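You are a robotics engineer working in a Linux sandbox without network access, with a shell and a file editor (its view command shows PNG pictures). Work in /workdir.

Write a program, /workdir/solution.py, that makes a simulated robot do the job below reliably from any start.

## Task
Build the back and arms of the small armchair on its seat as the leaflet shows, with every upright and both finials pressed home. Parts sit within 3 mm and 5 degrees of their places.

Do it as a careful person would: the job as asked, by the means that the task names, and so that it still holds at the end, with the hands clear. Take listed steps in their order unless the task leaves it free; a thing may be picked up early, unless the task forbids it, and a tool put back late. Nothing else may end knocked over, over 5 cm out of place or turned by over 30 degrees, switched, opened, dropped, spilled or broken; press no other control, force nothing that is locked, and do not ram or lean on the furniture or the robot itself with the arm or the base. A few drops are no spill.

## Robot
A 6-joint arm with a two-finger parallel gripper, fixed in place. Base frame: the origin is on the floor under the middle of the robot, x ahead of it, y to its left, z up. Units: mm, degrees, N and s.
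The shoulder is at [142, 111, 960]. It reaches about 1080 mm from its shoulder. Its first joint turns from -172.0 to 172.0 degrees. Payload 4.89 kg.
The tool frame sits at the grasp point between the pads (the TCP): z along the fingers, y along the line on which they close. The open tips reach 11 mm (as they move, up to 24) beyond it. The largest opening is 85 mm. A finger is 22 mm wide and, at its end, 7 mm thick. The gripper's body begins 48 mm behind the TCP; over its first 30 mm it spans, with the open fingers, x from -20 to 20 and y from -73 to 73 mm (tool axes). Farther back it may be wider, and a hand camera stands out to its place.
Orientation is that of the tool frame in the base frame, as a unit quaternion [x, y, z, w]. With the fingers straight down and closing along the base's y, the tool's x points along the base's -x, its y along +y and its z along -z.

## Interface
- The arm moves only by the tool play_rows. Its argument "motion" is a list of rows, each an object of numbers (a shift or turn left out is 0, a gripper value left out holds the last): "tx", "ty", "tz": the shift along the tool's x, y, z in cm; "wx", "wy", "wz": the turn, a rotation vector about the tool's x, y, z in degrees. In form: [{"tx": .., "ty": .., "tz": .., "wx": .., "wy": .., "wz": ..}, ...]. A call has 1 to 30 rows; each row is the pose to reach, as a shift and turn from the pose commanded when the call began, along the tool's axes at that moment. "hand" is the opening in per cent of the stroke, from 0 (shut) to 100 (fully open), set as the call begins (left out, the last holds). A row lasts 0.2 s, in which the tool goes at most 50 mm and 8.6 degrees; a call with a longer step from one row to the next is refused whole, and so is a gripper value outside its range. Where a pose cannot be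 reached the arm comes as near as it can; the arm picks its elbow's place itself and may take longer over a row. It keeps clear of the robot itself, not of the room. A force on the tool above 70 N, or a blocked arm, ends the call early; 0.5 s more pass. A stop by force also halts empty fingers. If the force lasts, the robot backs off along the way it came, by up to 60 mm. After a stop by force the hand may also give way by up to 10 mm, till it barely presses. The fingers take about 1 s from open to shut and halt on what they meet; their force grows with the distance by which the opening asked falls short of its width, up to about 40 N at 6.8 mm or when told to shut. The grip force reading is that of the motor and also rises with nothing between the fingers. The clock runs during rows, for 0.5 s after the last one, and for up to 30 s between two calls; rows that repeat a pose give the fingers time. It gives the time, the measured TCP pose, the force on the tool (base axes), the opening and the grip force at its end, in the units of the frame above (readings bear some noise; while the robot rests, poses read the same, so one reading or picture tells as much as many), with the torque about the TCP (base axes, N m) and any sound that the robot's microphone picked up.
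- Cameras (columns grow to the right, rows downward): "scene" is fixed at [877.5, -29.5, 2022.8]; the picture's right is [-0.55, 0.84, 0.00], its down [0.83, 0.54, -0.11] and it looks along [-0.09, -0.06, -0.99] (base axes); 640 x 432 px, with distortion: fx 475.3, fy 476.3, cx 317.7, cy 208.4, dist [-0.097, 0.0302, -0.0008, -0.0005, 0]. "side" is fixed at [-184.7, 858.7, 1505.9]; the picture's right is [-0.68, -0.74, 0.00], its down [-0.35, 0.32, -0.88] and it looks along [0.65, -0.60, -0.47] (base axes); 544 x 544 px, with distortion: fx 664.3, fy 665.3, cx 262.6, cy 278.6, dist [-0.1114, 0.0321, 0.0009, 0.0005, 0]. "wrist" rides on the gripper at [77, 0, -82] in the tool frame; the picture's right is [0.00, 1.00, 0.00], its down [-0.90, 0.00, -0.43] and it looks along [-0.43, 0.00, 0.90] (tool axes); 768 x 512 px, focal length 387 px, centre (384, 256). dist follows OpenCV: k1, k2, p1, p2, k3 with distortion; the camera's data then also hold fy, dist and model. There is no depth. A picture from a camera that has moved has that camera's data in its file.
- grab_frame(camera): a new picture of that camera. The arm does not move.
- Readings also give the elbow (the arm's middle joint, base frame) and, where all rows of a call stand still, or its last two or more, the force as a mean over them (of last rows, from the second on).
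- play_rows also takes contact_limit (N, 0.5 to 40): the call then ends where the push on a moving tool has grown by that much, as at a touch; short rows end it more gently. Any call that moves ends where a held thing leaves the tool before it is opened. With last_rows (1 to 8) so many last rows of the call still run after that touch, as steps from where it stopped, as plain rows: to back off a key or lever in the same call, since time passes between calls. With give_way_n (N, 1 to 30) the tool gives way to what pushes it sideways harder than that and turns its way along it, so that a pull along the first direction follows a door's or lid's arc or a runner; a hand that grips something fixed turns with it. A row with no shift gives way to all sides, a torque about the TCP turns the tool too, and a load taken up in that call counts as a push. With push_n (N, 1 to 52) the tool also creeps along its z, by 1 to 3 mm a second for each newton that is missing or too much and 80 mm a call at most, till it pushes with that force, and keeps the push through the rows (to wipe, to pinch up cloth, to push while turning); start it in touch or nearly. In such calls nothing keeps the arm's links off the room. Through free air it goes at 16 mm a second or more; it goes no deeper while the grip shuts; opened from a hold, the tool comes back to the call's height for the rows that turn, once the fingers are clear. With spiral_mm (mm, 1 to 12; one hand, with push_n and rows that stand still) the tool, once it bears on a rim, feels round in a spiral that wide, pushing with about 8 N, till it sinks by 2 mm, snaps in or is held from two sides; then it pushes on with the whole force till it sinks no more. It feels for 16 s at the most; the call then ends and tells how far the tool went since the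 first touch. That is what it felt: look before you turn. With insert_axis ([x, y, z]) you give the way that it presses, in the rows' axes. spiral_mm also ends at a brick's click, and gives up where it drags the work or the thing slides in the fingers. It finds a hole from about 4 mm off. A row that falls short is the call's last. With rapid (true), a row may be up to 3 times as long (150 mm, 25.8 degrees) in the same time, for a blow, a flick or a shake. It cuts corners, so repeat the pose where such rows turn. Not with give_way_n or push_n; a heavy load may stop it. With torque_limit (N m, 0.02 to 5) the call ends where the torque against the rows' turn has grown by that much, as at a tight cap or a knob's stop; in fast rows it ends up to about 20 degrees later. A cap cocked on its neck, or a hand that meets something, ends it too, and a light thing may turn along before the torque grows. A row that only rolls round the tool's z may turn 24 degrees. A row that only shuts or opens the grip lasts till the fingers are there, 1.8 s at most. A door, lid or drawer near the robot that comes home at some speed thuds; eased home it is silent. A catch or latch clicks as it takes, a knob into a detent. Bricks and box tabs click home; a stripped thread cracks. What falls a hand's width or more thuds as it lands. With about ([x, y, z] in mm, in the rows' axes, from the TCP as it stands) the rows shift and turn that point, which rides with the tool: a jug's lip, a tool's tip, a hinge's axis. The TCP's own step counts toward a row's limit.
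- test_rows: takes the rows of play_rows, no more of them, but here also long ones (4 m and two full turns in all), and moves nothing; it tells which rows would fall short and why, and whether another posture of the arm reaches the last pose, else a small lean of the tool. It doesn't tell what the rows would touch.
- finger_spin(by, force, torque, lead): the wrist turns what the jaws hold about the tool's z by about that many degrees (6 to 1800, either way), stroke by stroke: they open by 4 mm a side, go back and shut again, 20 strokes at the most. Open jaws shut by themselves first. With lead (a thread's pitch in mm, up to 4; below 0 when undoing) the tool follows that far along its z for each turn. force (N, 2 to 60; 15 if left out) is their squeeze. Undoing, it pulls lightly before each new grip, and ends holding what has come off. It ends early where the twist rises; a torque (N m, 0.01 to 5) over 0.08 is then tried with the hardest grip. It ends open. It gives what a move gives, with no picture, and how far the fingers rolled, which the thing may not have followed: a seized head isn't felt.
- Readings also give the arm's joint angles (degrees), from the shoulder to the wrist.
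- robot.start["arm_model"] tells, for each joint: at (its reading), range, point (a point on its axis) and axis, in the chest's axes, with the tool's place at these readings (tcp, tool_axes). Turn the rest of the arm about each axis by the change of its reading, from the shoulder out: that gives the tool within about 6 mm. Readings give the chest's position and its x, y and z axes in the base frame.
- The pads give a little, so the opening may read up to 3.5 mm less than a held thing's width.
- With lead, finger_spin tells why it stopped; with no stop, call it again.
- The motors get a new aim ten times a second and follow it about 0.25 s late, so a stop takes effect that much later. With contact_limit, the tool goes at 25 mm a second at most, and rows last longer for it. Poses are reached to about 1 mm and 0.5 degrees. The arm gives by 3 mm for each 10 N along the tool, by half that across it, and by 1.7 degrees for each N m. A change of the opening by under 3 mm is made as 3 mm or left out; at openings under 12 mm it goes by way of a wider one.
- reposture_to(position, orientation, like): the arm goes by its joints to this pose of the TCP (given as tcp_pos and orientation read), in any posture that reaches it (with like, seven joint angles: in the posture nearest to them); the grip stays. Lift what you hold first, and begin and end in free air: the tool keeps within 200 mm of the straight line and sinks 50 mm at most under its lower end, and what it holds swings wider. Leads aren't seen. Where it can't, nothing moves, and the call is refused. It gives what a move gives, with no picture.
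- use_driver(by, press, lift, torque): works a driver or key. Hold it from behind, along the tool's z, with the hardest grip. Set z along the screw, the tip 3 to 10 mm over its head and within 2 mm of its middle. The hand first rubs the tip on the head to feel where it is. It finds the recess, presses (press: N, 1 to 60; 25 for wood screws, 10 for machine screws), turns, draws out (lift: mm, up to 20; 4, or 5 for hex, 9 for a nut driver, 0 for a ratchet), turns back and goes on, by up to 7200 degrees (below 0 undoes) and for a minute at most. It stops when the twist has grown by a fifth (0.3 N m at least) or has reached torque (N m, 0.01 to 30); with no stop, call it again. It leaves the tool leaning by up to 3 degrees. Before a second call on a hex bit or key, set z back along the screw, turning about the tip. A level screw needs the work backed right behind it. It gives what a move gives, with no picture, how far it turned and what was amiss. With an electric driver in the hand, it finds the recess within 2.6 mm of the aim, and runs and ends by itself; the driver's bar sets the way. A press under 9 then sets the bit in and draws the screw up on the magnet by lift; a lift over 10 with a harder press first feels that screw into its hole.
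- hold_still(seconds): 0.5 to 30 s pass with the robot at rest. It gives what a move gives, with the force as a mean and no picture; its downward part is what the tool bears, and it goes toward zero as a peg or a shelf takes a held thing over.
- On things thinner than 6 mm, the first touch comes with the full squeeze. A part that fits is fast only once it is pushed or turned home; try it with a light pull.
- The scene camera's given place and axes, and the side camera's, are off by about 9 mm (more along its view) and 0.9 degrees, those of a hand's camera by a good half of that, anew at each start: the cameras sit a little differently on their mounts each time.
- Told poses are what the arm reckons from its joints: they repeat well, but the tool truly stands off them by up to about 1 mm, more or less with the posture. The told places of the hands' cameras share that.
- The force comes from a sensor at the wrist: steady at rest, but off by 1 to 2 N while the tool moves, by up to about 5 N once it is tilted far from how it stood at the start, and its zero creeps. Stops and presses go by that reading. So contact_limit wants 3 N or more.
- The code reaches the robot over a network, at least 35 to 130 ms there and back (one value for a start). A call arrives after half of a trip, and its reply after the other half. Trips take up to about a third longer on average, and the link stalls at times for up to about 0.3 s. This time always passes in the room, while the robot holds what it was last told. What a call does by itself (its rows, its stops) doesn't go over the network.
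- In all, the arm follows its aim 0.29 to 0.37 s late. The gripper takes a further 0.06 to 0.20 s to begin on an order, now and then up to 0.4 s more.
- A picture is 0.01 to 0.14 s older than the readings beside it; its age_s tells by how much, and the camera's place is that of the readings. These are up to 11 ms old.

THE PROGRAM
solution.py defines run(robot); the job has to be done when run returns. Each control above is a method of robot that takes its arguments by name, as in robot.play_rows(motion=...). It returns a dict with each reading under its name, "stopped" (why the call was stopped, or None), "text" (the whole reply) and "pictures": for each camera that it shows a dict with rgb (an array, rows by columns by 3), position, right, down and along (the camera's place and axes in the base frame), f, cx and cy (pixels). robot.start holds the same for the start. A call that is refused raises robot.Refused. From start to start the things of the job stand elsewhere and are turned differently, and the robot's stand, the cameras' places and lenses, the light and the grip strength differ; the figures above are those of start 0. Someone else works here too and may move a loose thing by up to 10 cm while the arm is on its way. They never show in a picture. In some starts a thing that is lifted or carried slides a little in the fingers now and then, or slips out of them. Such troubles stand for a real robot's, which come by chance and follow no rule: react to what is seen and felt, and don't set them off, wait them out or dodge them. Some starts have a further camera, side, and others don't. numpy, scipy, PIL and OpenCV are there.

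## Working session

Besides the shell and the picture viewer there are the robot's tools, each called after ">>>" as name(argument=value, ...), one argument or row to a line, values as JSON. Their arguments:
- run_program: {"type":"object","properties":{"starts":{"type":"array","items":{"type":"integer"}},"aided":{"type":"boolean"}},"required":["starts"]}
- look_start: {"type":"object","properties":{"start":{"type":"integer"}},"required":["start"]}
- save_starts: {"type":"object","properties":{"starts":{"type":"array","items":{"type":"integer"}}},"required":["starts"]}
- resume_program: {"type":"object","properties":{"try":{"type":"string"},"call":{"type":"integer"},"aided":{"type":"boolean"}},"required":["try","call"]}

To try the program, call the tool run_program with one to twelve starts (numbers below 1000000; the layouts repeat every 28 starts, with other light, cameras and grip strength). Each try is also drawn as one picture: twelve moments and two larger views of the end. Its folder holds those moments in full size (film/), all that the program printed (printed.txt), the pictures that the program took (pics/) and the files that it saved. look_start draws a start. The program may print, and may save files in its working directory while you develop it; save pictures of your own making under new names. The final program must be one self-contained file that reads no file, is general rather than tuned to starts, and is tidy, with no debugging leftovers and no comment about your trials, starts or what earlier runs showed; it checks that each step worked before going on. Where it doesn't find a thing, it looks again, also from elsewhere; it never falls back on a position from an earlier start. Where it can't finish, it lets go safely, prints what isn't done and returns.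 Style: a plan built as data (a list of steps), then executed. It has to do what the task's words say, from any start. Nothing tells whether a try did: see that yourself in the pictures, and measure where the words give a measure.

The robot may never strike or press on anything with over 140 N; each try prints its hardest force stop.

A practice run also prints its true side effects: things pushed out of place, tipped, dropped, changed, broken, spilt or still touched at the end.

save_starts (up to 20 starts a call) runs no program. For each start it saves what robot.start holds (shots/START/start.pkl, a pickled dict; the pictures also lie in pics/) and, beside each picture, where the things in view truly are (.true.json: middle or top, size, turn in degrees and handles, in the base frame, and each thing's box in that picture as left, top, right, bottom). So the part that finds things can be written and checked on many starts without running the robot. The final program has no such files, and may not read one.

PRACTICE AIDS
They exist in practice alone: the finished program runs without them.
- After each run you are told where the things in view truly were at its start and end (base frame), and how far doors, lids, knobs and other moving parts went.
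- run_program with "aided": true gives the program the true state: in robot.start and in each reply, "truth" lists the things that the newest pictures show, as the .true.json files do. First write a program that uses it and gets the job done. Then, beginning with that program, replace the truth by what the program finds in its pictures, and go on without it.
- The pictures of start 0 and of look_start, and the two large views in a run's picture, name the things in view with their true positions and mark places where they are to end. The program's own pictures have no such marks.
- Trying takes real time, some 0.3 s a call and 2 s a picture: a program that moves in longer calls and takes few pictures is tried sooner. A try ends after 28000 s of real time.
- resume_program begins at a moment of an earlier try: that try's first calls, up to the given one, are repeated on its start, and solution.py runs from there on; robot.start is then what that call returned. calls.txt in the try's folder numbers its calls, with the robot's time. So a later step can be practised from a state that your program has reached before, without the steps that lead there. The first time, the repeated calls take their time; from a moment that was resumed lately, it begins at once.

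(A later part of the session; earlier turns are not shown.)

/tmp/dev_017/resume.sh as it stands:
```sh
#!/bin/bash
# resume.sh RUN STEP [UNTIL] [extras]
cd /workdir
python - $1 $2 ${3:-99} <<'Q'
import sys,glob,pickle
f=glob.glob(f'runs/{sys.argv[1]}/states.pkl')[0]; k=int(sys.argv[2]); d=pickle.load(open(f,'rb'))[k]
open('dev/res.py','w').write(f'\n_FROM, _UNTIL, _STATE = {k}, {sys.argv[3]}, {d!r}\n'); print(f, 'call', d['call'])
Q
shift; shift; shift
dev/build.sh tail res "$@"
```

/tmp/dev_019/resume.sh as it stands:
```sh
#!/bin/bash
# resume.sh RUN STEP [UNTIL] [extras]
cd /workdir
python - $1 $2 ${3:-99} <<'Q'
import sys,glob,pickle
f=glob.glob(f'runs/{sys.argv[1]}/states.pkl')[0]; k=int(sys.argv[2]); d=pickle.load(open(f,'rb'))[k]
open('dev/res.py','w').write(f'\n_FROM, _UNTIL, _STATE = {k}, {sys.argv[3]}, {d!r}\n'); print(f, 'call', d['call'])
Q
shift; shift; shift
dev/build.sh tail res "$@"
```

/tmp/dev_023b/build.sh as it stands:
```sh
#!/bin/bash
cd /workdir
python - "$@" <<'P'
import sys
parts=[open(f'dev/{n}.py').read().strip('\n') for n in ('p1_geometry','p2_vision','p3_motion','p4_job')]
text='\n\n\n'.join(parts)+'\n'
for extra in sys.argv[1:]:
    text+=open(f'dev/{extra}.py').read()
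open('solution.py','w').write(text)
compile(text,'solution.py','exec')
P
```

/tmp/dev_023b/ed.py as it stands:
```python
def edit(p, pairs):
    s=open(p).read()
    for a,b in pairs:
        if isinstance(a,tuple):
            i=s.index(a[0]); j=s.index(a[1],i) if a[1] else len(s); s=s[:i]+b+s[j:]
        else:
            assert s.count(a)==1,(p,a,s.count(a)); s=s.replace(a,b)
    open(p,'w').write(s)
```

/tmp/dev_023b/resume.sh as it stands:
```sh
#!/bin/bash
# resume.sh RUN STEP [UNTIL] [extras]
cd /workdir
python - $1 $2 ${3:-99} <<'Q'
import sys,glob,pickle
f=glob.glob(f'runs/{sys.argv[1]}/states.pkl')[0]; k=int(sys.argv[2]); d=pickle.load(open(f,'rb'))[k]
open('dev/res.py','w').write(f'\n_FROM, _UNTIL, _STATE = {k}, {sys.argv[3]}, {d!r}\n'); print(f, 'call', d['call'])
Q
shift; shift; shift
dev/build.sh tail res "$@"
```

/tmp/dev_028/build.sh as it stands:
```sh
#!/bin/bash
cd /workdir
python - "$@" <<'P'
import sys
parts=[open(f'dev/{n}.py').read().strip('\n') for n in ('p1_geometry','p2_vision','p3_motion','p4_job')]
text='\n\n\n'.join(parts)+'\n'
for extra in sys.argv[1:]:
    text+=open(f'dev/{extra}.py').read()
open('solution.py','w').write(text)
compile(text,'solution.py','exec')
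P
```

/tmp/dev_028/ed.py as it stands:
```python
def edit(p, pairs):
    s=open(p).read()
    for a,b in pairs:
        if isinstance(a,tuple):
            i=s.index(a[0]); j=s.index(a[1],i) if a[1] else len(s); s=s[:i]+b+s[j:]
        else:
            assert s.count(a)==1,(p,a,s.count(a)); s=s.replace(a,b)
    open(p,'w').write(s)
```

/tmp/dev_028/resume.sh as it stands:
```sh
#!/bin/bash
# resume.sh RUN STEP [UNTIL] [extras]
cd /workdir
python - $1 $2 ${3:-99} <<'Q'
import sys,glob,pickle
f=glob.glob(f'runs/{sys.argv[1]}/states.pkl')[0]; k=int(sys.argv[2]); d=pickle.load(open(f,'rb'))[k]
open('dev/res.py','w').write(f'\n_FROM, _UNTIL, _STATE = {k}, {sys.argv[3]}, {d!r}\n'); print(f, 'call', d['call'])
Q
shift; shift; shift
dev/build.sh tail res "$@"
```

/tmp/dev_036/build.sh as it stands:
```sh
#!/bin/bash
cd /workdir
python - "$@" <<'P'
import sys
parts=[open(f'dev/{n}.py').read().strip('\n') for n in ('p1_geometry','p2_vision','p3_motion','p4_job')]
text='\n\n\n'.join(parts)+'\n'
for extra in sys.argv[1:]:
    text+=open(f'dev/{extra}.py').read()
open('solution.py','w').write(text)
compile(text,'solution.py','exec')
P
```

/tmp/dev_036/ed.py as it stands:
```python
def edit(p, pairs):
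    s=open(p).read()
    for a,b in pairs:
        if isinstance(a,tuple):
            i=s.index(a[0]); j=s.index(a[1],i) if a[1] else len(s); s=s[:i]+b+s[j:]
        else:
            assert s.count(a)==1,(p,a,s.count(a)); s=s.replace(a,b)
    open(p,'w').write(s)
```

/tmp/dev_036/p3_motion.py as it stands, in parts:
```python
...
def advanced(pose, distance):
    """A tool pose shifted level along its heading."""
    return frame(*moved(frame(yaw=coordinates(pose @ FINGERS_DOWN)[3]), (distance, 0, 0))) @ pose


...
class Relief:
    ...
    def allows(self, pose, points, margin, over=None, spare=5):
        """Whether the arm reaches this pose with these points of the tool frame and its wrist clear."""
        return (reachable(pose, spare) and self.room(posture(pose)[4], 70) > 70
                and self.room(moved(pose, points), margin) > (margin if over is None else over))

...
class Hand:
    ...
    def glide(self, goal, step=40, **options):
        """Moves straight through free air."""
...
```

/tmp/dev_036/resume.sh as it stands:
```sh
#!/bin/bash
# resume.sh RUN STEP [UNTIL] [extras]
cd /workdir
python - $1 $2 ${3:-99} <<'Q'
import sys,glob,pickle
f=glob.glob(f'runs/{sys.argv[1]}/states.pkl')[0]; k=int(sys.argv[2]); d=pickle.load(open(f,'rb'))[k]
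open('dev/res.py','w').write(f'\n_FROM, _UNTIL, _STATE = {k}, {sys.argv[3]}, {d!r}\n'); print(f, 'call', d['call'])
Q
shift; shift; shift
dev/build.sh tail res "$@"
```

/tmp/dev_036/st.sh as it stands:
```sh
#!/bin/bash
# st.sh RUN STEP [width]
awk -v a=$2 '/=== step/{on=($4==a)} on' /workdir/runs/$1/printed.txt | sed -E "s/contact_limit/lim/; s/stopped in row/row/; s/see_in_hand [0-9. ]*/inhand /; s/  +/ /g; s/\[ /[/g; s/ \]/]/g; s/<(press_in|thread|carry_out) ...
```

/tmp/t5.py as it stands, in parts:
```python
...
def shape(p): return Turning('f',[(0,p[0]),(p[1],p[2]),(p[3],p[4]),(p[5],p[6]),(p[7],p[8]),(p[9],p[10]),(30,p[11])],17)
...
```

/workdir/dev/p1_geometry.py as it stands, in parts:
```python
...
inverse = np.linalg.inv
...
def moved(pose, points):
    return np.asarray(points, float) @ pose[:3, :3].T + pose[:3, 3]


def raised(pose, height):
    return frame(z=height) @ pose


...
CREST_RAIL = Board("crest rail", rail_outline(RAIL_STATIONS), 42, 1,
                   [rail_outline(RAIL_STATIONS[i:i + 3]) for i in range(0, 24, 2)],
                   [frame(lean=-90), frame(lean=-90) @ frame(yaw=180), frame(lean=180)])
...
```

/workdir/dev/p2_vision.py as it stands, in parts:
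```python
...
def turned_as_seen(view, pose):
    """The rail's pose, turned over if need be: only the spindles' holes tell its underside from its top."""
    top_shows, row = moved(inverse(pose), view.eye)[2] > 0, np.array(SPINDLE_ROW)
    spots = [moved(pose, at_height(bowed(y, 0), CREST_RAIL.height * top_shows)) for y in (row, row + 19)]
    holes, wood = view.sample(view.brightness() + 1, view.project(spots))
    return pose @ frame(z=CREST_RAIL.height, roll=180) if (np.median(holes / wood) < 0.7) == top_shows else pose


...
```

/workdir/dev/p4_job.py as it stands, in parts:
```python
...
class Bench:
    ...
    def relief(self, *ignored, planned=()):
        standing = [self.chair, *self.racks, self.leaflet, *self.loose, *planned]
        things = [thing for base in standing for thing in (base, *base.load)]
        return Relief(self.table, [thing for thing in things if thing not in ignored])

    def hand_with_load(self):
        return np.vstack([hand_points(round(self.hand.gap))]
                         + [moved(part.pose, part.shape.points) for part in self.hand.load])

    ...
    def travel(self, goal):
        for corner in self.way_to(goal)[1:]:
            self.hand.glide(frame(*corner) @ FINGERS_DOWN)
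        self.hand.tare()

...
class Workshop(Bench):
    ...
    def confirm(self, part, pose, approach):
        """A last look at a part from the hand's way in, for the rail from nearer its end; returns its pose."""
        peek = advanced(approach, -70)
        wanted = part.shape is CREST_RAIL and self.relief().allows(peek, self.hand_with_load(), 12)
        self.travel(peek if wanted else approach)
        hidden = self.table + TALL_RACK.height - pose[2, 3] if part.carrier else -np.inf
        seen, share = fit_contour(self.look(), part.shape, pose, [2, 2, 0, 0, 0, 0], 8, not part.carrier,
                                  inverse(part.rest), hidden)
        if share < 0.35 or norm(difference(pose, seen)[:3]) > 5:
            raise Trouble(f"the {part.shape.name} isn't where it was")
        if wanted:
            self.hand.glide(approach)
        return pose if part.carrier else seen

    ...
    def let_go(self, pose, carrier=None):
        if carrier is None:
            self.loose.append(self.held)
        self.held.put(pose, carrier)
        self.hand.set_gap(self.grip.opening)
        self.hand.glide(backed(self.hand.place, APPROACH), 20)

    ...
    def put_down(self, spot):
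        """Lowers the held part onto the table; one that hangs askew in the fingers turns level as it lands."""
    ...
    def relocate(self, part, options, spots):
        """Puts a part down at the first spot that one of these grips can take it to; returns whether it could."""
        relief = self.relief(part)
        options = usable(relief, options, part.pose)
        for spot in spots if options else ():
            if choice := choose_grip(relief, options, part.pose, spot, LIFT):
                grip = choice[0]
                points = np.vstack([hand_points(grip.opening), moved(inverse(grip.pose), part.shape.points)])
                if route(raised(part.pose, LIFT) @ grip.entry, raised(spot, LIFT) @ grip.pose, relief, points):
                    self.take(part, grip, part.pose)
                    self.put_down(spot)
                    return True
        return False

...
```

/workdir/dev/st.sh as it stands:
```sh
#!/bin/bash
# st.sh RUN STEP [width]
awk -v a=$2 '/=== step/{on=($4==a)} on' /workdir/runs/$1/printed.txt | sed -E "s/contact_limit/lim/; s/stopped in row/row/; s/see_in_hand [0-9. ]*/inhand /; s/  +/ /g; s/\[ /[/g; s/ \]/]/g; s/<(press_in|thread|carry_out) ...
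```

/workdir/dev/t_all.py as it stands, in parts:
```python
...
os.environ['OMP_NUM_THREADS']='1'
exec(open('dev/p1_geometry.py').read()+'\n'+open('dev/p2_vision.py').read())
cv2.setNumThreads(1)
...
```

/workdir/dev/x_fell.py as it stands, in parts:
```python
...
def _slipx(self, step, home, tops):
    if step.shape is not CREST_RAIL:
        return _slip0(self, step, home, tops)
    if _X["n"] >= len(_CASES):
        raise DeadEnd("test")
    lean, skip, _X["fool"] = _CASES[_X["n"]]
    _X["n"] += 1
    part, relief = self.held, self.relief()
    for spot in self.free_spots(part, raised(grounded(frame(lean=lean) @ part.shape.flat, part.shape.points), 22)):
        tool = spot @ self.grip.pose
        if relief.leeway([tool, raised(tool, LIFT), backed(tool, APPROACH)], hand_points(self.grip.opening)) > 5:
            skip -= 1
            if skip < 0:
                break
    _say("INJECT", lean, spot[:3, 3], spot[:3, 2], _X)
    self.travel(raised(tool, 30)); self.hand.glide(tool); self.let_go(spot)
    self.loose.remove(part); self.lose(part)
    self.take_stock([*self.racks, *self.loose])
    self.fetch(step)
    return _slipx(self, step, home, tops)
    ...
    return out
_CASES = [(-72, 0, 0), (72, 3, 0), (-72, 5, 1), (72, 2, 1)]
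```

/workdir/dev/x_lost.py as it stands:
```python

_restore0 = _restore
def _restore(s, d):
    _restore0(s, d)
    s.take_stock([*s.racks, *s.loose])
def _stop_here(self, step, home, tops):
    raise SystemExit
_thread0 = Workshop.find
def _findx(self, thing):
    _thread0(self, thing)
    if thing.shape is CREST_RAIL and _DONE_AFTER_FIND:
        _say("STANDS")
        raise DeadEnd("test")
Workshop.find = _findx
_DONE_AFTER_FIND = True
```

```bash
cd /workdir && dev/st.sh 045_start5111 15 | grep -E "locate|TROUBLE|INJECT|holes|hand: 0|find crest|Error|drag<find lim" | sed 's/\(\.[0-9][0-9]\)[0-9]*/\1/g'| cut -c1-170 | head -90
```

```text
[812] fit#2 locate 1.00 0.06 crest rail moved [0.2 0.4 0. 0. 0. 0.] share 1.00 yaw 94.5 true-fit [-0. -1.1 -0.4] yaw 4.0 tilt 0
[812] holes [0.99, 1.00, 0.99, 0.99, 0.92] eye [-176.6 57. 293.] 
[819] set_gap<take<fetch hand: 0.0 [788.6 452.9 775.5] F [-0.6 0.6 0.8] M0.23 gap 20.7 33.8 
[820] INJECT -72 [960.1 -563.7 796.9] [0. 1. 0.3] n: 1, fool: 0
[820] TROUBLE there is no free way for the hand in way_to<travel<_slipx
[821] set_gap<free_hand hand: 0.0 [788.8 452.7 819.8] F [-0.4 0.8 -1.6] M0.05 gap 20.7 33.7 
[831] find crest rail [729.8 357.5 740. 118. -0. 0.] 0.65 true-fit [-5.1 -8.6 0.] yaw 28.0 tilt 0
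[838] fit#7 locate 1.00 0.19 crest rail moved [-4.6 8. 0.4 0. 0. 0.2] share 1.00 yaw 118.2 true-fit [-0.2 -0.8 -0.4] yaw 28.0 tilt 0
[838] holes [1.01, 1.04, 0.97, 0.98, 0.85] eye [168.8 62.7 290.1] 
[845] set_gap<take<fetch hand: 0.0 [712.3 372.4 775.1] F [-0.3 0.5 0.3] M0.09 gap 20.7 33.6 
[846] INJECT 72 [716.7 401.6 781.7] [-0.8 0.5 0.3] n: 2, fool: 0
[859] find crest rail [1289.8 -50.9 740. 144. -0. 0.] 0.10 true-fit [-990.4 187.2 -733.] yaw 135.0 tilt 90
[862] find crest rail [1289.8 -50.9 740. 144. -0. 0.] 0.10 true-fit [-990.4 187.2 -733.] yaw 135.0 tilt 90
[862] find crest rail [1289.8 -50.9 740. 144. -0. 0.] 0.10 true-fit [-990.4 187.2 -733.] yaw 135.0 tilt 90
[864] find crest rail [1289.8 -50.9 740. 144. -0. 0.] 0.10 true-fit [-990.4 187.2 -733.] yaw 135.0 tilt 90
[864] find crest rail [1289.8 -50.9 740. 144. -0. 0.] 0.10 true-fit [-990.4 187.2 -733.] yaw 135.0 tilt 90
[864] find crest rail [1171.9 -327.3 740. 108. -0. 0.] 0.27 true-fit [-876.4 460.8 -733.] yaw 135.0 tilt 90
[866] find crest rail [1289.8 -50.9 740. 144. -0. 0.] 0.10 true-fit [-990.4 187.2 -733.] yaw 135.0 tilt 90
[866] find crest rail [1289.8 -50.9 740. 144. -0. 0.] 0.10 true-fit [-990.4 187.2 -733.] yaw 135.0 tilt 90
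[866] find crest rail [1171.9 -327.3 740. 108. -0. 0.] 0.27 true-fit [-876.4 460.8 -733.] yaw 135.0 tilt 90
[866] find crest rail [997.1 209.1 740. 114. -0. 0.] 0.08 true-fit [-700.8 -75.4 -733.] yaw 135.0 tilt 90
[868] find crest rail [1289.8 -50.9 740. 144. -0. 0.] 0.10 true-fit [-990.4 187.2 -733.] yaw 135.0 tilt 90
[868] find crest rail [1289.8 -50.9 740. 144. -0. 0.] 0.10 true-fit [-990.4 187.2 -733.] yaw 135.0 tilt 90
[868] find crest rail [1171.9 -327.3 740. 108. -0. 0.] 0.27 true-fit [-876.4 460.8 -733.] yaw 135.0 tilt 90
[868] find crest rail [997.1 209.1 740. 114. -0. 0.] 0.08 true-fit [-700.8 -75.4 -733.] yaw 135.0 tilt 90
[868] find crest rail [1093.9 -572.1 740. -100. -0. 0.] 0.05 true-fit [-799.5 721. -733.] yaw 135.0 tilt 90
[870] find crest rail [1289.8 -50.9 740. 144. -0. 0.] 0.10 true-fit [-990.4 187.2 -733.] yaw 135.0 tilt 90
[870] find crest rail [1289.8 -50.9 740. 144. -0. 0.] 0.10 true-fit [-990.4 187.2 -733.] yaw 135.0 tilt 90
[870] find crest rail [1171.9 -327.3 740. 108. -0. 0.] 0.27 true-fit [-876.4 460.8 -733.] yaw 135.0 tilt 90
[870] find crest rail [997.1 209.1 740. 114. -0. 0.] 0.08 true-fit [-700.8 -75.4 -733.] yaw 135.0 tilt 90
[870] find crest rail [1093.9 -572.1 740. -100. -0. 0.] 0.05 true-fit [-799.5 721. -733.] yaw 135.0 tilt 90
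[870] find crest rail [961.8 -197.5 740. -120. -0. 0.] 0.08 true-fit [-664.8 345.4 -733.] yaw 135.0 tilt 90
[872] find crest rail [1289.8 -50.9 740. 144. -0. 0.] 0.10 true-fit [-990.4 187.2 -733.] yaw 135.0 tilt 90
[872] find crest rail [1289.8 -50.9 740. 144. -0. 0.] 0.10 true-fit [-990.4 187.2 -733.] yaw 135.0 tilt 90
[872] find crest rail [1171.9 -327.3 740. 108. -0. 0.] 0.27 true-fit [-876.4 460.8 -733.] yaw 135.0 tilt 90
[872] find crest rail [997.1 209.1 740. 114. -0. 0.] 0.08 true-fit [-700.8 -75.4 -733.] yaw 135.0 tilt 90
[872] find crest rail [1093.9 -572.1 740. -100. -0. 0.] 0.05 true-fit [-799.5 721. -733.] yaw 135.0 tilt 90
[872] find crest rail [961.8 -197.5 740. -120. -0. 0.] 0.08 true-fit [-664.8 345.4 -733.] yaw 135.0 tilt 90
[872] find crest rail [1020.5 552.5 740. -136. -0. 0.] 0.06 true-fit [-721.7 -405.9 -733.] yaw 135.0 tilt 90
[875] find crest rail [1289.8 -50.9 740. 144. -0. 0.] 0.10 true-fit [-990.4 187.2 -733.] yaw 135.0 tilt 90
[875] find crest rail [1289.8 -50.9 740. 144. -0. 0.] 0.10 true-fit [-990.4 187.2 -733.] yaw 135.0 tilt 90
[875] find crest rail [1171.9 -327.3 740. 108. -0. 0.] 0.27 true-fit [-876.4 460.8 -733.] yaw 135.0 tilt 90
[875] find crest rail [997.1 209.1 740. 114. -0. 0.] 0.08 true-fit [-700.8 -75.4 -733.] yaw 135.0 tilt 90
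[875] find crest rail [1093.9 -572.1 740. -100. -0. 0.] 0.05 true-fit [-799.5 721. -733.] yaw 135.0 tilt 90
[875] find crest rail [961.8 -197.5 740. -120. -0. 0.] 0.08 true-fit [-664.8 345.4 -733.] yaw 135.0 tilt 90
[875] find crest rail [1020.5 552.5 740. -136. -0. 0.] 0.06 true-fit [-721.7 -405.9 -733.] yaw 135.0 tilt 90
[875] find crest rail [1180.3 -327.2 740. 110. -0. 0.] 0.21 true-fit [-884.6 460.7 -733.] yaw 135.0 tilt 90
[877] find crest rail [1289.8 -50.9 740. 144. -0. 0.] 0.10 true-fit [-990.4 187.2 -733.] yaw 135.0 tilt 90
[877] find crest rail [1289.8 -50.9 740. 144. -0. 0.] 0.10 true-fit [-990.4 187.2 -733.] yaw 135.0 tilt 90
[877] find crest rail [1171.9 -327.3 740. 108. -0. 0.] 0.27 true-fit [-876.4 460.8 -733.] yaw 135.0 tilt 90
[877] find crest rail [997.1 209.1 740. 114. -0. 0.] 0.08 true-fit [-700.8 -75.4 -733.] yaw 135.0 tilt 90
[877] find crest rail [1093.9 -572.1 740. -100. -0. 0.] 0.05 true-fit [-799.5 721. -733.] yaw 135.0 tilt 90
[877] find crest rail [961.8 -197.5 740. -120. -0. 0.] 0.08 true-fit [-664.8 345.4 -733.] yaw 135.0 tilt 90
[877] find crest rail [1020.5 552.5 740. -136. -0. 0.] 0.06 true-fit [-721.7 -405.9 -733.] yaw 135.0 tilt 90
[877] find crest rail [1180.3 -327.2 740. 110. -0. 0.] 0.21 true-fit [-884.6 460.7 -733.] yaw 135.0 tilt 90
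[877] find crest rail [1056. -463.8 740. -2. -0. 0.] 0.19 true-fit [-771. 605.1 -733.] yaw 135.0 tilt 90
[879] find crest rail [1289.8 -50.9 740. 144. -0. 0.] 0.10 true-fit [-990.4 187.2 -733.] yaw 135.0 tilt 90
[879] find crest rail [1289.8 -50.9 740. 144. -0. 0.] 0.10 true-fit [-990.4 187.2 -733.] yaw 135.0 tilt 90
[879] find crest rail [1171.9 -327.3 740. 108. -0. 0.] 0.27 true-fit [-876.4 460.8 -733.] yaw 135.0 tilt 90
[879] find crest rail [997.1 209.1 740. 114. -0. 0.] 0.08 true-fit [-700.8 -75.4 -733.] yaw 135.0 tilt 90
[879] find crest rail [1093.9 -572.1 740. -100. -0. 0.] 0.05 true-fit [-799.5 721. -733.] yaw 135.0 tilt 90
[879] find crest rail [961.8 -197.5 740. -120. -0. 0.] 0.08 true-fit [-664.8 345.4 -733.] yaw 135.0 tilt 90
[879] find crest rail [1020.5 552.5 740. -136. -0. 0.] 0.06 true-fit [-721.7 -405.9 -733.] yaw 135.0 tilt 90
[879] find crest rail [1180.3 -327.2 740. 110. -0. 0.] 0.21 true-fit [-884.6 460.7 -733.] yaw 135.0 tilt 90
[879] find crest rail [1056. -463.8 740. -2. -0. 0.] 0.19 true-fit [-771. 605.1 -733.] yaw 135.0 tilt 90
[879] find crest rail [1013.7 -302.2 740. 30. -0. 0.] 0.23 true-fit [-727.6 439.2 -733.] yaw 135.0 tilt 90
[881] find crest rail [1289.8 -50.9 740. 144. -0. 0.] 0.10 true-fit [-990.4 187.2 -733.] yaw 135.0 tilt 90
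[881] find crest rail [1289.8 -50.9 740. 144. -0. 0.] 0.10 true-fit [-990.4 187.2 -733.] yaw 135.0 tilt 90
[881] find crest rail [1171.9 -327.3 740. 108. -0. 0.] 0.27 true-fit [-876.4 460.8 -733.] yaw 135.0 tilt 90
[881] find crest rail [997.1 209.1 740. 114. -0. 0.] 0.08 true-fit [-700.8 -75.4 -733.] yaw 135.0 tilt 90
[881] find crest rail [1093.9 -572.1 740. -100. -0. 0.] 0.05 true-fit [-799.5 721. -733.] yaw 135.0 tilt 90
[881] find crest rail [961.8 -197.5 740. -120. -0. 0.] 0.08 true-fit [-664.8 345.4 -733.] yaw 135.0 tilt 90
[881] find crest rail [1020.5 552.5 740. -136. -0. 0.] 0.06 true-fit [-721.7 -405.9 -733.] yaw 135.0 tilt 90
[881] find crest rail [1180.3 -327.2 740. 110. -0. 0.] 0.21 true-fit [-884.6 460.7 -733.] yaw 135.0 tilt 90
[881] find crest rail [1056. -463.8 740. -2. -0. 0.] 0.19 true-fit [-771. 605.1 -733.] yaw 135.0 tilt 90
[881] find crest rail [1013.7 -302.2 740. 30. -0. 0.] 0.23 true-fit [-727.6 439.2 -733.] yaw 135.0 tilt 90
[881] find crest rail [1153.8 -273.1 740. -146. -0. 0.] 0.12 true-fit [-854.2 418.6 -733.] yaw 135.0 tilt 90
[883] find crest rail [1289.8 -50.9 740. 144. -0. 0.] 0.10 true-fit [-990.4 187.2 -733.] yaw 135.0 tilt 90
[883] find crest rail [1289.8 -50.9 740. 144. -0. 0.] 0.10 true-fit [-990.4 187.2 -733.] yaw 135.0 tilt 90
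[883] find crest rail [1171.9 -327.3 740. 108. -0. 0.] 0.27 true-fit [-876.4 460.8 -733.] yaw 135.0 tilt 90
[883] find crest rail [997.1 209.1 740. 114. -0. 0.] 0.08 true-fit [-700.8 -75.4 -733.] yaw 135.0 tilt 90
[883] find crest rail [1093.9 -572.1 740. -100. -0. 0.] 0.05 true-fit [-799.5 721. -733.] yaw 135.0 tilt 90
[883] find crest rail [961.8 -197.5 740. -120. -0. 0.] 0.08 true-fit [-664.8 345.4 -733.] yaw 135.0 tilt 90
[883] find crest rail [1020.5 552.5 740. -136. -0. 0.] 0.06 true-fit [-721.7 -405.9 -733.] yaw 135.0 tilt 90
[883] find crest rail [1180.3 -327.2 740. 110. -0. 0.] 0.21 true-fit [-884.6 460.7 -733.] yaw 135.0 tilt 90
[883] find crest rail [1056. -463.8 740. -2. -0. 0.] 0.19 true-fit [-771. 605.1 -733.] yaw 135.0 tilt 90
[883] find crest rail [1013.7 -302.2 740. 30. -0. 0.] 0.23 true-fit [-727.6 439.2 -733.] yaw 135.0 tilt 90
[883] find crest rail [1153.8 -273.1 740. -146. -0. 0.] 0.12 true-fit [-854.2 418.6 -733.] yaw 135.0 tilt 90
[883] find crest rail [1276.7 388.1 740. 18. -0. 0.] 0.06 true-fit [-991.2 -249.6 -733.] yaw 135.0 tilt 90
[883] TROUBLE the crest rail isnt to be seen in take_stock<_slipx<carry_out
```

```bash
cd /workdir && python - <<'P'
import sys; sys.path.insert(0,'dev')
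from ed import edit
edit('dev/x_fell.py',[
('part.shape.points), 22))','part.shape.points), 6))'),
('    self.travel(raised(tool, 30)); self.hand.glide(tool); self.let_go(spot)\n','    self.put_down(spot)\n'),
('_CASES = [(-72, 0, 0), (72, 3, 0), (-72, 5, 1), (72, 2, 1)]','_CASES = [(69, 0, 0), (69, 4, 1), (69, 9, 0)]'),
])
P
dev/resume.sh 035_start5111 15 15 x_fell
```

```text
runs/035_start5111/states.pkl call 806
```

>>> resume_program(
  try="runs/035_start5111",
  call=806,
  aided=true,
)

```text
start 5111: the program ran to its end; ended at 1968 s after 206 calls; force stops 0; side effects: none; picture: runs/046_start5111/film.png
truly, at the start (base frame, mm): chair arm middle [832.0, -348.0, 749.0], turned -84.0 degrees; chair arm middle [762.0, -456.0, 749.0], turned -103.0 degrees; curved crest rail middle [790.0, 433.0, 761.0], turned 4.0 degrees; back post middle [947.0, 283.0, 883.0], turned -86.0 degrees; back post middle [951.0, 227.0, 883.0], turned -86.0 degrees; long spindle middle [891.0, 279.0, 863.0], turned -86.0 degrees; long spindle middle [895.0, 223.0, 863.0], turned -86.0 degrees; long spindle middle [835.0, 275.0, 863.0], turned -86.0 degrees; long spindle middle [839.0, 219.0, 863.0], turned -86.0 degrees; long spindle middle [781.0, 243.0, 863.0], turned -86.0 degrees; arm stump middle [786.0, -218.0, 814.0], turned -92.0 degrees; arm stump middle [784.0, -274.0, 814.0], turned -92.0 degrees; short spindle middle [730.0, -216.0, 814.0], turned -92.0 degrees; short spindle middle [728.0, -272.0, 814.0], turned -92.0 degrees; ball finial middle [674.0, -214.0, 791.0], turned -92.0 degrees; ball finial middle [672.0, -270.0, 791.0], turned -92.0 degrees
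truly, at the end (base frame, mm): chair arm middle [759.0, 120.0, 876.0], turned -90.0 degrees; chair arm middle [760.0, -120.0, 876.0], turned -90.0 degrees; curved crest rail middle [681.0, 400.0, 768.0], turned 63.0 degrees; back post middle [848.0, 120.0, 882.0], turned -135.0 degrees; back post middle [849.0, -120.0, 882.0], turned -114.0 degrees; long spindle middle [864.0, 76.0, 861.0], turned -169.0 degrees; long spindle middle [864.0, -76.0, 861.0], turned -102.0 degrees; long spindle middle [872.0, 38.0, 861.0], turned -163.0 degrees; long spindle middle [872.0, -38.0, 861.0], turned -99.0 degrees; long spindle middle [874.0, 0.0, 861.0], turned -104.0 degrees; arm stump middle [682.0, -120.0, 812.0], turned -86.0 degrees; arm stump middle [682.0, 120.0, 812.0], turned -95.0 degrees; short spindle middle [766.0, -120.0, 812.0], turned -84.0 degrees; short spindle middle [765.0, 120.0, 812.0], turned -61.0 degrees; ball finial middle [674.0, -214.0, 791.0], turned -92.0 degrees; ball finial middle [672.0, -270.0, 791.0], turned -92.0 degrees
2.7 932.2] F [0.5 0.7 0.3] M0.14 gap 54.4 0.0   
[1009] fit#33 confirm crest rail moved [ 0. -0.  0. -0.  0.  0.] share 0.00 yaw 152.9 true-fit [ 0.3 -0.6 -0.7] yaw 63.0 tilt 90
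[1009] TROUBLE the crest rail isn't where it was in confirm<take<relocate<find
Stopped, as the crest rail isn't where it was. Not done: put on crest rail, press on finial, press on finial.
.                                                                                                                                                                                                                                                                                                                                                                                                                                                                                                                                                                                                                                                                                                                            
.                                                                                                                                                                                                                                                                                                                                                                                                                                                                                                                                                                                                                                                                                                                            
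.                                                                                                                                                                                                                                                                                                                                                                                                                                                                                                                                                                                                                                                                                                                            
calls 1012 real 360 cpu 42
```

```bash
cd /workdir && dev/st.sh 046_start5111 15 | grep -E "locate|TROUBLE|INJECT|holes|hand: 0|Error|drag<find lim" | sed 's/\(\.[0-9][0-9]\)[0-9]*/\1/g'| cut -c1-150 | head -50
```

```text
[812] fit#2 locate 1.00 0.09 crest rail moved [0.2 0.4 0. 0. 0. 0.] share 1.00 yaw 94.5 true-fit [-0.1 -1.1 -0.4] yaw 4.0 tilt 0
[812] holes [0.99, 1.00, 0.98, 0.99, 0.92] eye [-176.5 55.8 293.2] 
[820] set_gap<take<fetch hand: 0.0 [788.7 452.3 776.5] F [-0.5 0.5 0.5] M0.02 gap 20.7 34.0 
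[821] INJECT 69 [716.2 362.1 765.3] [-0.8 0.5 0.4] n: 1, fool: 0
[838] fit#4 locate 0.98 0.08 crest rail moved [3.2 -3.4 0.4 0. 0. 2.8] share 0.98 yaw -49.2 true-fit [-1. 0.3 -0.4] yaw -139.0 tilt 0
[838] holes [0.97, 0.99, 0.98, 0.95, 0.87] eye [-197.8 -35.8 291.4] 
[846] set_gap<take<fetch hand: 0.0 [677.5 372.9 775.] F [-0.7 1. 0.7] M0.09 gap 20.7 33.8 
[847] INJECT 69 [716.1 441.7 765.3] [-0.8 0.4 0.4] n: 2, fool: 1
[858] fit#6 locate 0.19 1.00 crest rail moved [-10.9 -21.7 36.6 0.8 90. -0.8] share 1.00 yaw 5.0 true-fit [-0.4 0.3 -0.7] yaw -85.0 tilt 90
[860] holes [0.75, 0.67, 0.56, 0.62, 0.56] eye [-176.1 -2.2 -162.2] 
[861] set_gap<take<relocate hand: 64.7 [578.6 416. 932.5] F [0.8 0.7 -0.4] M0.16 gap 54.7 0.1 
[868] set_gap<take<relocate hand: 0.0 [627.1 536.2 785.9] F [2.5 0.8 0.1] M0.08 gap 19.0 34.0 
[876] shift<put_down<relocate lim: 6 [698. 546.4 789.8] F [-0.9 1. -1.5] M0.20 gap 19.0 33.8 row 25: touch 
[880] fit#8 locate 1.00 0.19 crest rail moved [-5. 2.4 0. 0. 0. 4.7] share 1.00 yaw 161.9 true-fit [-0.2 0.2 -0.4] yaw -108.0 tilt 180
[880] holes [0.34, 0.30, 0.28, 0.36, 0.31] eye [180.5 33.9 291.5] TURNED
[881] set_gap<take<relocate hand: 38.8 [579.9 442.6 992.3] F [0.6 0.9 -0.1] M0.15 gap 33.3 0.0 
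[889] set_gap<take<relocate hand: 0.0 [630.7 438.6 790.2] F [-0.5 1.3 0.3] M0.18 gap 20.7 33.4 
[892] shift<put_down<relocate lim: 6 [630.7 398. 779.8] F [2.6 0.2 -1.8] M0.37 gap 20.7 34.0 
[893] shift<put_down<relocate lim: 6 [630. 397.1 773.6] F [2.3 0.6 0.1] M0.28 gap 20.7 33.8 row 8: touch 
[900] fit#10 locate 0.14 1.00 crest rail moved [35.1 0. -12.5 -0.5 -30. -0.1] share 1.00 yaw 3.3 true-fit [0.7 -0.1 -0.7] yaw -87.0 tilt 90
[902] holes [0.69, 0.62, 0.60, 0.54, 0.47] eye [-176.7 -2. -163.1] 
[903] set_gap<take<relocate hand: 63.5 [571.2 394.3 932.8] F [0.9 0.7 -0.1] M0.20 gap 54.7 0.0 
[909] set_gap<take<relocate hand: 0.0 [643.6 398.7 766.3] F [-0.6 0.9 -0.1] M0.10 gap 42.2 33.8 
[913] shift<put_down<relocate lim: 6 [680.9 400.2 772.3] F [-0.3 0.6 -0.8] M0.08 gap 42.2 33.2 
[914] shift<put_down<relocate lim: 6 [680.9 400.4 766.6] F [-0.3 0.8 0.5] M0.09 gap 42.2 33.4 row 8: touch 
[918] fit#12 locate 0.25 1.00 crest rail moved [0. -0.8 -0.6 -0.1 0. 0.] share 1.00 yaw 152.9 true-fit [0.1 -0.6 -0.7] yaw 63.0 tilt 90
[920] holes [1.02, 1.07, 0.98, 0.99, 0.86] eye [-177.3 1.7 204.8] 
[921] set_gap<take<relocate hand: 64.7 [617.9 433. 932.9] F [1. 0. 0.9] M0.30 gap 54.4 0.1 
[924] TROUBLE the crest rail isnt where it was in confirm<take<relocate<find
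[935] fit#16 locate 0.25 1.00 crest rail moved [-0.4 4.5 1. -0.9 0. 0.] share 1.00 yaw 152.9 true-fit [0. -0.4 -0.7] yaw 63.0 tilt 90
[937] holes [1.03, 1.07, 0.98, 0.99, 0.87] eye [-176.5 3.4 204.8] 
[938] set_gap<take<relocate hand: 64.7 [617.7 432.4 932.] F [1. 0.3 0.3] M0.23 gap 54.4 0.1 
[941] TROUBLE the crest rail isnt where it was in confirm<take<relocate<find
[952] fit#20 locate 0.25 1.00 crest rail moved [-0.4 4.2 1.4 -0.9 0. 0.] share 1.00 yaw 152.9 true-fit [0.3 -0.9 -0.7] yaw 63.0 tilt 90
[954] holes [1.04, 1.05, 0.99, 0.99, 0.87] eye [-177.2 1.1 204.7] 
[955] set_gap<take<relocate hand: 64.7 [617.6 433.2 932.8] F [0.9 0.6 0.] M0.22 gap 54.4 0.1 
[958] TROUBLE the crest rail isnt where it was in confirm<take<relocate<find
[969] fit#24 locate 0.26 1.00 crest rail moved [-0.4 4.3 1.3 -0.9 0. 0.] share 1.00 yaw 152.9 true-fit [0.2 -0.7 -0.7] yaw 63.0 tilt 90
[971] holes [1.02, 1.08, 0.98, 0.97, 0.87] eye [-176.8 2.3 204.9] 
[972] set_gap<take<relocate hand: 64.7 [617.7 432.6 932.8] F [1.3 0.7 0.5] M0.28 gap 54.4 0.0 
[975] TROUBLE the crest rail isnt where it was in confirm<take<relocate<find
[986] fit#28 locate 0.26 1.00 crest rail moved [-0.4 4.4 1.1 -0.9 0. 0.] share 1.00 yaw 152.9 true-fit [0.1 -0.5 -0.7] yaw 63.0 tilt 90
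[988] holes [1.0, 1.07, 0.99, 0.98, 0.86] eye [-177.1 2.1 204.7] 
[989] set_gap<take<relocate hand: 64.7 [617.5 432.3 932.6] F [0.9 0.6 0.2] M0.21 gap 54.4 0.1 
[992] TROUBLE the crest rail isnt where it was in confirm<take<relocate<find
[1003] fit#32 locate 0.26 1.00 crest rail moved [-0.4 4.4 1.3 -0.9 0. 0.] share 1.00 yaw 152.9 true-fit [0.3 -0.6 -0.7] yaw 63.0 tilt 90
[1005] holes [1.05, 1.05, 0.98, 0.99, 0.87] eye [-176.9 3.3 204.9] 
[1006] set_gap<take<relocate hand: 64.7 [617.3 432.7 932.2] F [0.5 0.7 0.3] M0.14 gap 54.4 0.0 
[1009] TROUBLE the crest rail isnt where it was in confirm<take<relocate<find
```

```bash
cd /workdir && python - <<'P'
import sys; sys.path.insert(0,'dev')
from ed import edit
edit('dev/p2_vision.py',[('(np.median(holes / wood) < 0.7)','(np.median(holes / wood) < 0.8)')])
edit('dev/p4_job.py',[
('''        peek = advanced(approach, -70)
        wanted = part.shape is CREST_RAIL and self.relief().allows(peek, self.hand_with_load(), 12)
''','''        peek, behind = advanced(approach, -70), moved(inverse(approach) @ pose, part.shape.points)[:, 0].max()
        wanted = part.shape is CREST_RAIL and behind > 90 and self.relief().allows(peek, self.hand_with_load(), 12)
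''')])
edit('dev/x_fell.py',[('_CASES = [(69, 0, 0), (69, 4, 1), (69, 9, 0)]','_CASES = [(69, 0, 0), (69, 4, 1), (69, 9, 0), (66, 14, 0), (69, 2, 0)]')])
P
dev/resume.sh 035_start5111 15 15 x_fell
```

```text
runs/035_start5111/states.pkl call 806
```

>>> resume_program(
  try="runs/035_start5111",
  call=806,
  aided=true,
)

```text
start 5111: the program ran to its end; ended at 1854 s after 158 calls; force stops 0; side effects: none; picture: runs/047_start5111/film.png
truly, at the start (base frame, mm): chair arm middle [832.0, -348.0, 749.0], turned -84.0 degrees; chair arm middle [762.0, -456.0, 749.0], turned -103.0 degrees; curved crest rail middle [790.0, 433.0, 761.0], turned 4.0 degrees; back post middle [947.0, 283.0, 883.0], turned -86.0 degrees; back post middle [951.0, 227.0, 883.0], turned -86.0 degrees; long spindle middle [891.0, 279.0, 863.0], turned -86.0 degrees; long spindle middle [895.0, 223.0, 863.0], turned -86.0 degrees; long spindle middle [835.0, 275.0, 863.0], turned -86.0 degrees; long spindle middle [839.0, 219.0, 863.0], turned -86.0 degrees; long spindle middle [781.0, 243.0, 863.0], turned -86.0 degrees; arm stump middle [786.0, -218.0, 814.0], turned -92.0 degrees; arm stump middle [784.0, -274.0, 814.0], turned -92.0 degrees; short spindle middle [730.0, -216.0, 814.0], turned -92.0 degrees; short spindle middle [728.0, -272.0, 814.0], turned -92.0 degrees; ball finial middle [674.0, -214.0, 791.0], turned -92.0 degrees; ball finial middle [672.0, -270.0, 791.0], turned -92.0 degrees
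truly, at the end (base frame, mm): chair arm middle [759.0, 120.0, 876.0], turned -90.0 degrees; chair arm middle [760.0, -120.0, 876.0], turned -90.0 degrees; curved crest rail middle [644.0, 479.0, 761.0], turned 70.0 degrees; back post middle [848.0, 120.0, 882.0], turned -135.0 degrees; back post middle [849.0, -120.0, 882.0], turned -114.0 degrees; long spindle middle [864.0, 76.0, 861.0], turned -169.0 degrees; long spindle middle [864.0, -76.0, 861.0], turned -102.0 degrees; long spindle middle [872.0, 38.0, 861.0], turned -163.0 degrees; long spindle middle [872.0, -38.0, 861.0], turned -99.0 degrees; long spindle middle [874.0, 0.0, 861.0], turned -104.0 degrees; arm stump middle [682.0, -120.0, 812.0], turned -86.0 degrees; arm stump middle [682.0, 120.0, 812.0], turned -95.0 degrees; short spindle middle [766.0, -120.0, 812.0], turned -84.0 degrees; short spindle middle [765.0, 120.0, 812.0], turned -61.0 degrees; ball finial middle [674.0, -214.0, 791.0], turned -92.0 degrees; ball finial middle [672.0, -270.0, 791.0], turned -92.0 degrees
  
[959]    shift<put_down<set_back {'contact_limit': 6} [626.  485.  786.9] F [-0.5  1.2 -1.6] M0.12 gap 20.7 33.4   
[960]    shift<put_down<set_back {'contact_limit': 6} [626.4 485.3 775.5] F [-0.4  0.7 -0.3] M0.10 gap 20.7 34.2 stopped in row 11: touch  
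[961]    set_gap<let_go<put_down {'hand': 37.6} [626.4 485.3 775.6] F [-0.4  1.1 -0.2] M0.16 gap 31.6 0.0   
.                                                                                                                                                                                                                                                                                                                                                                                                                                                                                                                                                                                                                                                                                                                            
.                                                                                                                                                                                                                                                                                                                                                                                                                                                                                                                                                                                                                                                                                                                            
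.                                                                                                                                                                                                                                                                                                                                                                                                                                                                                                                                                                                                                                                                                                                            
calls 964 real 347 cpu 20
```

```bash
cd /workdir && dev/st.sh 047_start5111 15 | grep -E "locate [01]|TROUBLE|INJECT|TURNED|Error|drag<find lim" | sed 's/\(\.[0-9][0-9]\)[0-9]*/\1/g; s/moved \[[^]]*\]//'| cut -c1-150 | head -50
```

```text
[812] fit#2 locate 1.00 0.07 crest rail  share 1.00 yaw 94.5 true-fit [0. -1.1 -0.4] yaw 4.0 tilt 0
[821] INJECT 69 [716.2 362.1 765.3] [-0.8 0.5 0.4] n: 1, fool: 0
[838] fit#4 locate 0.98 0.08 crest rail  share 0.98 yaw -47.3 true-fit [-0.9 0.5 -0.4] yaw -138.0 tilt 0
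[846] INJECT 69 [758. 323.8 765.3] [-0.4 0.8 0.4] n: 2, fool: 1
[865] fit#6 locate 1.00 0.20 crest rail  share 1.00 yaw -32.5 true-fit [-1.1 0.3 -0.4] yaw -123.0 tilt 0
[875] INJECT 69 [757.5 443.5 765.3] [-0.5 0.8 0.4] n: 3, fool: 0
[898] fit#8 locate 1.00 0.18 crest rail  share 1.00 yaw -99.5 true-fit [0.5 0.8 -0.4] yaw 170.0 tilt 0
[906] INJECT 66 [757.2 444. 764.9] [-0.5 0.8 0.4] n: 4, fool: 0
[918] fit#10 locate 0.98 0.18 crest rail  share 0.98 yaw -83.3 true-fit [-1.2 -0.1 -0.4] yaw -174.0 tilt 0
[926] INJECT 69 [716.1 441.7 765.3] [-0.8 0.4 0.4] n: 5, fool: 0
[944] fit#12 locate 0.98 0.07 crest rail  share 0.98 yaw -49.5 true-fit [-0.7 -0.1 -0.4] yaw -140.0 tilt 0
```

```bash
cd /workdir && sed -i 's/^_DONE_AFTER_FIND = True/_DONE_AFTER_FIND = False/' dev/x_lost.py && dev/resume.sh 035_start5111 15 17 x_lost && grep -n "" runs/046_start5111/calls.txt | sed -n '915,922p' | cut -c1-120
```

```text
runs/035_start5111/states.pkl call 806
915:915 1656.1 s play_rows
916:916 1658.7 s play_rows
917:917 1664.6 s play_rows
918:918 1664.7 s grab_frame
919:919 1667.8 s play_rows
920:920 1667.9 s grab_frame
921:921 1670.5 s play_rows
922:922 1677.2 s play_rows
```

>>> resume_program(
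  try="runs/046_start5111",
  call=920,
  aided=true,
)

```text
start 5111: the program ran to its end; ended at 2015 s after 151 calls; force stops 0; side effects: none; picture: runs/048_start5111/film.png
truly, at the start (base frame, mm): chair arm middle [832.0, -348.0, 749.0], turned -84.0 degrees; chair arm middle [762.0, -456.0, 749.0], turned -103.0 degrees; curved crest rail middle [790.0, 433.0, 761.0], turned 4.0 degrees; back post middle [947.0, 283.0, 883.0], turned -86.0 degrees; back post middle [951.0, 227.0, 883.0], turned -86.0 degrees; long spindle middle [891.0, 279.0, 863.0], turned -86.0 degrees; long spindle middle [895.0, 223.0, 863.0], turned -86.0 degrees; long spindle middle [835.0, 275.0, 863.0], turned -86.0 degrees; long spindle middle [839.0, 219.0, 863.0], turned -86.0 degrees; long spindle middle [781.0, 243.0, 863.0], turned -86.0 degrees; arm stump middle [786.0, -218.0, 814.0], turned -92.0 degrees; arm stump middle [784.0, -274.0, 814.0], turned -92.0 degrees; short spindle middle [730.0, -216.0, 814.0], turned -92.0 degrees; short spindle middle [728.0, -272.0, 814.0], turned -92.0 degrees; ball finial middle [674.0, -214.0, 791.0], turned -92.0 degrees; ball finial middle [672.0, -270.0, 791.0], turned -92.0 degrees
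truly, at the end (base frame, mm): chair arm middle [759.0, 120.0, 876.0], turned -90.0 degrees; chair arm middle [759.0, -120.0, 876.0], turned -90.0 degrees; curved crest rail middle [855.0, 0.0, 983.0], turned -90.0 degrees; back post middle [848.0, 120.0, 882.0], turned -135.0 degrees; back post middle [848.0, -120.0, 882.0], turned -114.0 degrees; long spindle middle [863.0, 76.0, 861.0], turned -169.0 degrees; long spindle middle [863.0, -76.0, 861.0], turned -102.0 degrees; long spindle middle [871.0, 38.0, 861.0], turned -163.0 degrees; long spindle middle [871.0, -38.0, 861.0], turned -99.0 degrees; long spindle middle [874.0, 0.0, 861.0], turned -104.0 degrees; arm stump middle [682.0, -120.0, 812.0], turned -86.0 degrees; arm stump middle [682.0, 120.0, 812.0], turned -95.0 degrees; short spindle middle [765.0, -120.0, 812.0], turned -84.0 degrees; short spindle middle [765.0, 120.0, 812.0], turned -61.0 degrees; ball finial middle [848.0, 120.0, 1020.0], turned -71.0 degrees; ball finial middle [848.0, -120.0, 1020.0], turned -55.0 degrees
lax<press  [ 841.8  116.5 1033. ] F [2.1 0.  4.6] M0.06 gap 26.5 34.4   
[953]    shift<relax<press  [ 842.2  116.6 1033. ] F [1.9 1.4 1.6] M0.06 gap 26.5 34.2   
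[954]    shift<relax<press  [ 842.3  116.6 1033. ] F [-0.1  0.9 -2.8] M0.06 gap 26.5 34.0   
[955]    set_gap<let_go<press_in {'hand': 45.9} [ 842.7  116.8 1034.2] F [-0.1  1.2 -1.6] M0.06 gap 39.4 0.1   
.                                                                                                                                                                                                                                                                                                                                                                                                                                                                                                                                                                                                                                                                                                                            
.                                                                                                                                                                                                                                                                                                                                                                                                                                                                                                                                                                                                                                                                                                                            
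.                                                                                                                                                                                                                                                                                                                                                                                                                                                                                                                                                                                                                                                                                                                            
calls 957 real 237 cpu 15
```

```bash
cd /workdir && python dev/steps.py '048_*'; dev/st.sh 048_start5111 15 | grep -E "locate [01]|confirm|TROUBLE|INJECT|TURNED|Error|drag<find lim" | sed 's/\(\.[0-9][0-9]\)[0-9]*/\1/g; s/moved \[[^]]*\]//'| cut -c1-150 | head -50
```

```text
048_start5111 |15:PUT PUT ok..
[816] fit#2 locate 0.11 1.00 crest rail  share 1.00 yaw -27.0 true-fit [0.1 -0.3 -0.7] yaw 63.0 tilt 90
[818] holes [0.95, 1.04, 1.00, 0.87, 0.92] eye [-175.9 -1.8 -162.6] TURNED
[822] fit#3 confirm crest rail  share 1.00 yaw 153.0 true-fit [0.2 -1. -0.7] yaw 63.0 tilt 90
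[840] fit#4 locate 1.00 0.17 crest rail  share 1.00 yaw 2.9 true-fit [-1.1 0.7 -0.4] yaw -87.0 tilt 0
[844] fit#5 confirm crest rail  share 1.00 yaw 2.9 true-fit [-1.1 0.3 -0.4] yaw -87.0 tilt 0
```

```bash
cd /workdir && rm -rf /tmp/dev_048 && cp -r dev /tmp/dev_048 && dev/build.sh && awk 'length>120{print FILENAME":"FNR": "length": "$0}' dev/p[1-4]_*.py; python -m pyflakes solution.py 2>&1 | head; python - <<'P'
import ast,re,collections
src=open('/workdir/solution.py').read(); t=ast.parse(src)
names=set()
for n in ast.walk(t):
    if isinstance(n,(ast.FunctionDef,ast.ClassDef)): names.add(n.name)
    if isinstance(n,ast.arg): names.add(n.arg)
    if isinstance(n,ast.Name) and isinstance(n.ctx,ast.Store): names.add(n.id)
    if isinstance(n,ast.Attribute) and isinstance(n.ctx,ast.Store): names.add(n.attr)
    if isinstance(n,ast.alias): names.add((n.asname or n.name))
code=re.sub(r'""".*?"""','',src,flags=re.S)
print([n for n in names if len(re.findall(r'\b'+n+r'\b',code))<2])
print(len(src.splitlines()))
P
seq 0 27 | xargs -P2 -n7 python dev/mock.py 2>&1 | cut -c1-260
```

```text
dev/p1_geometry.py:206: 123: BACK_POST = Turning("back post", tenon(6.95, 10.4) + [(23, 10.4), (28, 9.2), (48, 12), (63, 12.8), (106, 8.9), (113, 12.1),
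dev/p1_geometry.py:210: 122: ARM_STUMP = Turning("arm stump", tenon(5.95, 9) + [(23, 9), (27, 8), (46, 10.6), (60, 11.1), (103, 8), (115, 9), (121, 9),
dev/p1_geometry.py:213: 121: CHAIR_ARM = Board("chair arm", mirrored(np.vstack([arc(1.6, 1.9, 14.5, 0, 89), arc(-176.8, 3, 17.5, 89, 180)])), 18, 1.5)
dev/p2_vision.py:307: 121:         self.paper = top * np.where((chart.lay_out(view, view.greenness()) > 0.5) | (wood > 0), -1, 1).astype(np.float32)
dev/p4_job.py:109: 128:     return max(((pose, leeway(pose)) for pose in (poses if spins and place[2, 2] > 0.9 else [place])), key=lambda pair: pair[1])
dev/p4_job.py:400: 121:         return self.relocate(part, grips(part.shape, True, part.lying), filter(serves, self.free_spots(part, part.rest)))
python3.13: No module named pyflakes
['run']
1705
Traceback (most recent call last):
  File "/workdir/dev/mock.py", line 73, in <module>
    try: step.action(s,step)
         ~~~~~~~~~~~^^^^^^^^
  File "<string>", line 674, in lay_ready
  File "<string>", line 436, in find
  File "<string>", line 281, in turned_as_seen
AttributeError: 'NoneType' object has no attribute 'eye'
Traceback (most recent call last):
  File "/workdir/dev/mock.py", line 73, in <module>
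    try: step.action(s,step)
         ~~~~~~~~~~~^^^^^^^^
  File "<string>", line 674, in lay_ready
  File "<string>", line 436, in find
  File "<string>", line 281, in turned_as_seen
AttributeError: 'NoneType' object has no attribute 'eye'
Traceback (most recent call last):
  File "/workdir/dev/mock.py", line 73, in <module>
    try: step.action(s,step)
         ~~~~~~~~~~~^^^^^^^^
  File "<string>", line 674, in lay_ready
  File "<string>", line 436, in find
  File "<string>", line 281, in turned_as_seen
AttributeError: 'NoneType' object has no attribute 'eye'
Traceback (most recent call last):
  File "/workdir/dev/mock.py", line 73, in <module>
    try: step.action(s,step)
         ~~~~~~~~~~~^^^^^^^^
  File "<string>", line 674, in lay_ready
  File "<string>", line 436, in find
  File "<string>", line 281, in turned_as_seen
AttributeError: 'NoneType' object has no attribute 'eye'
```

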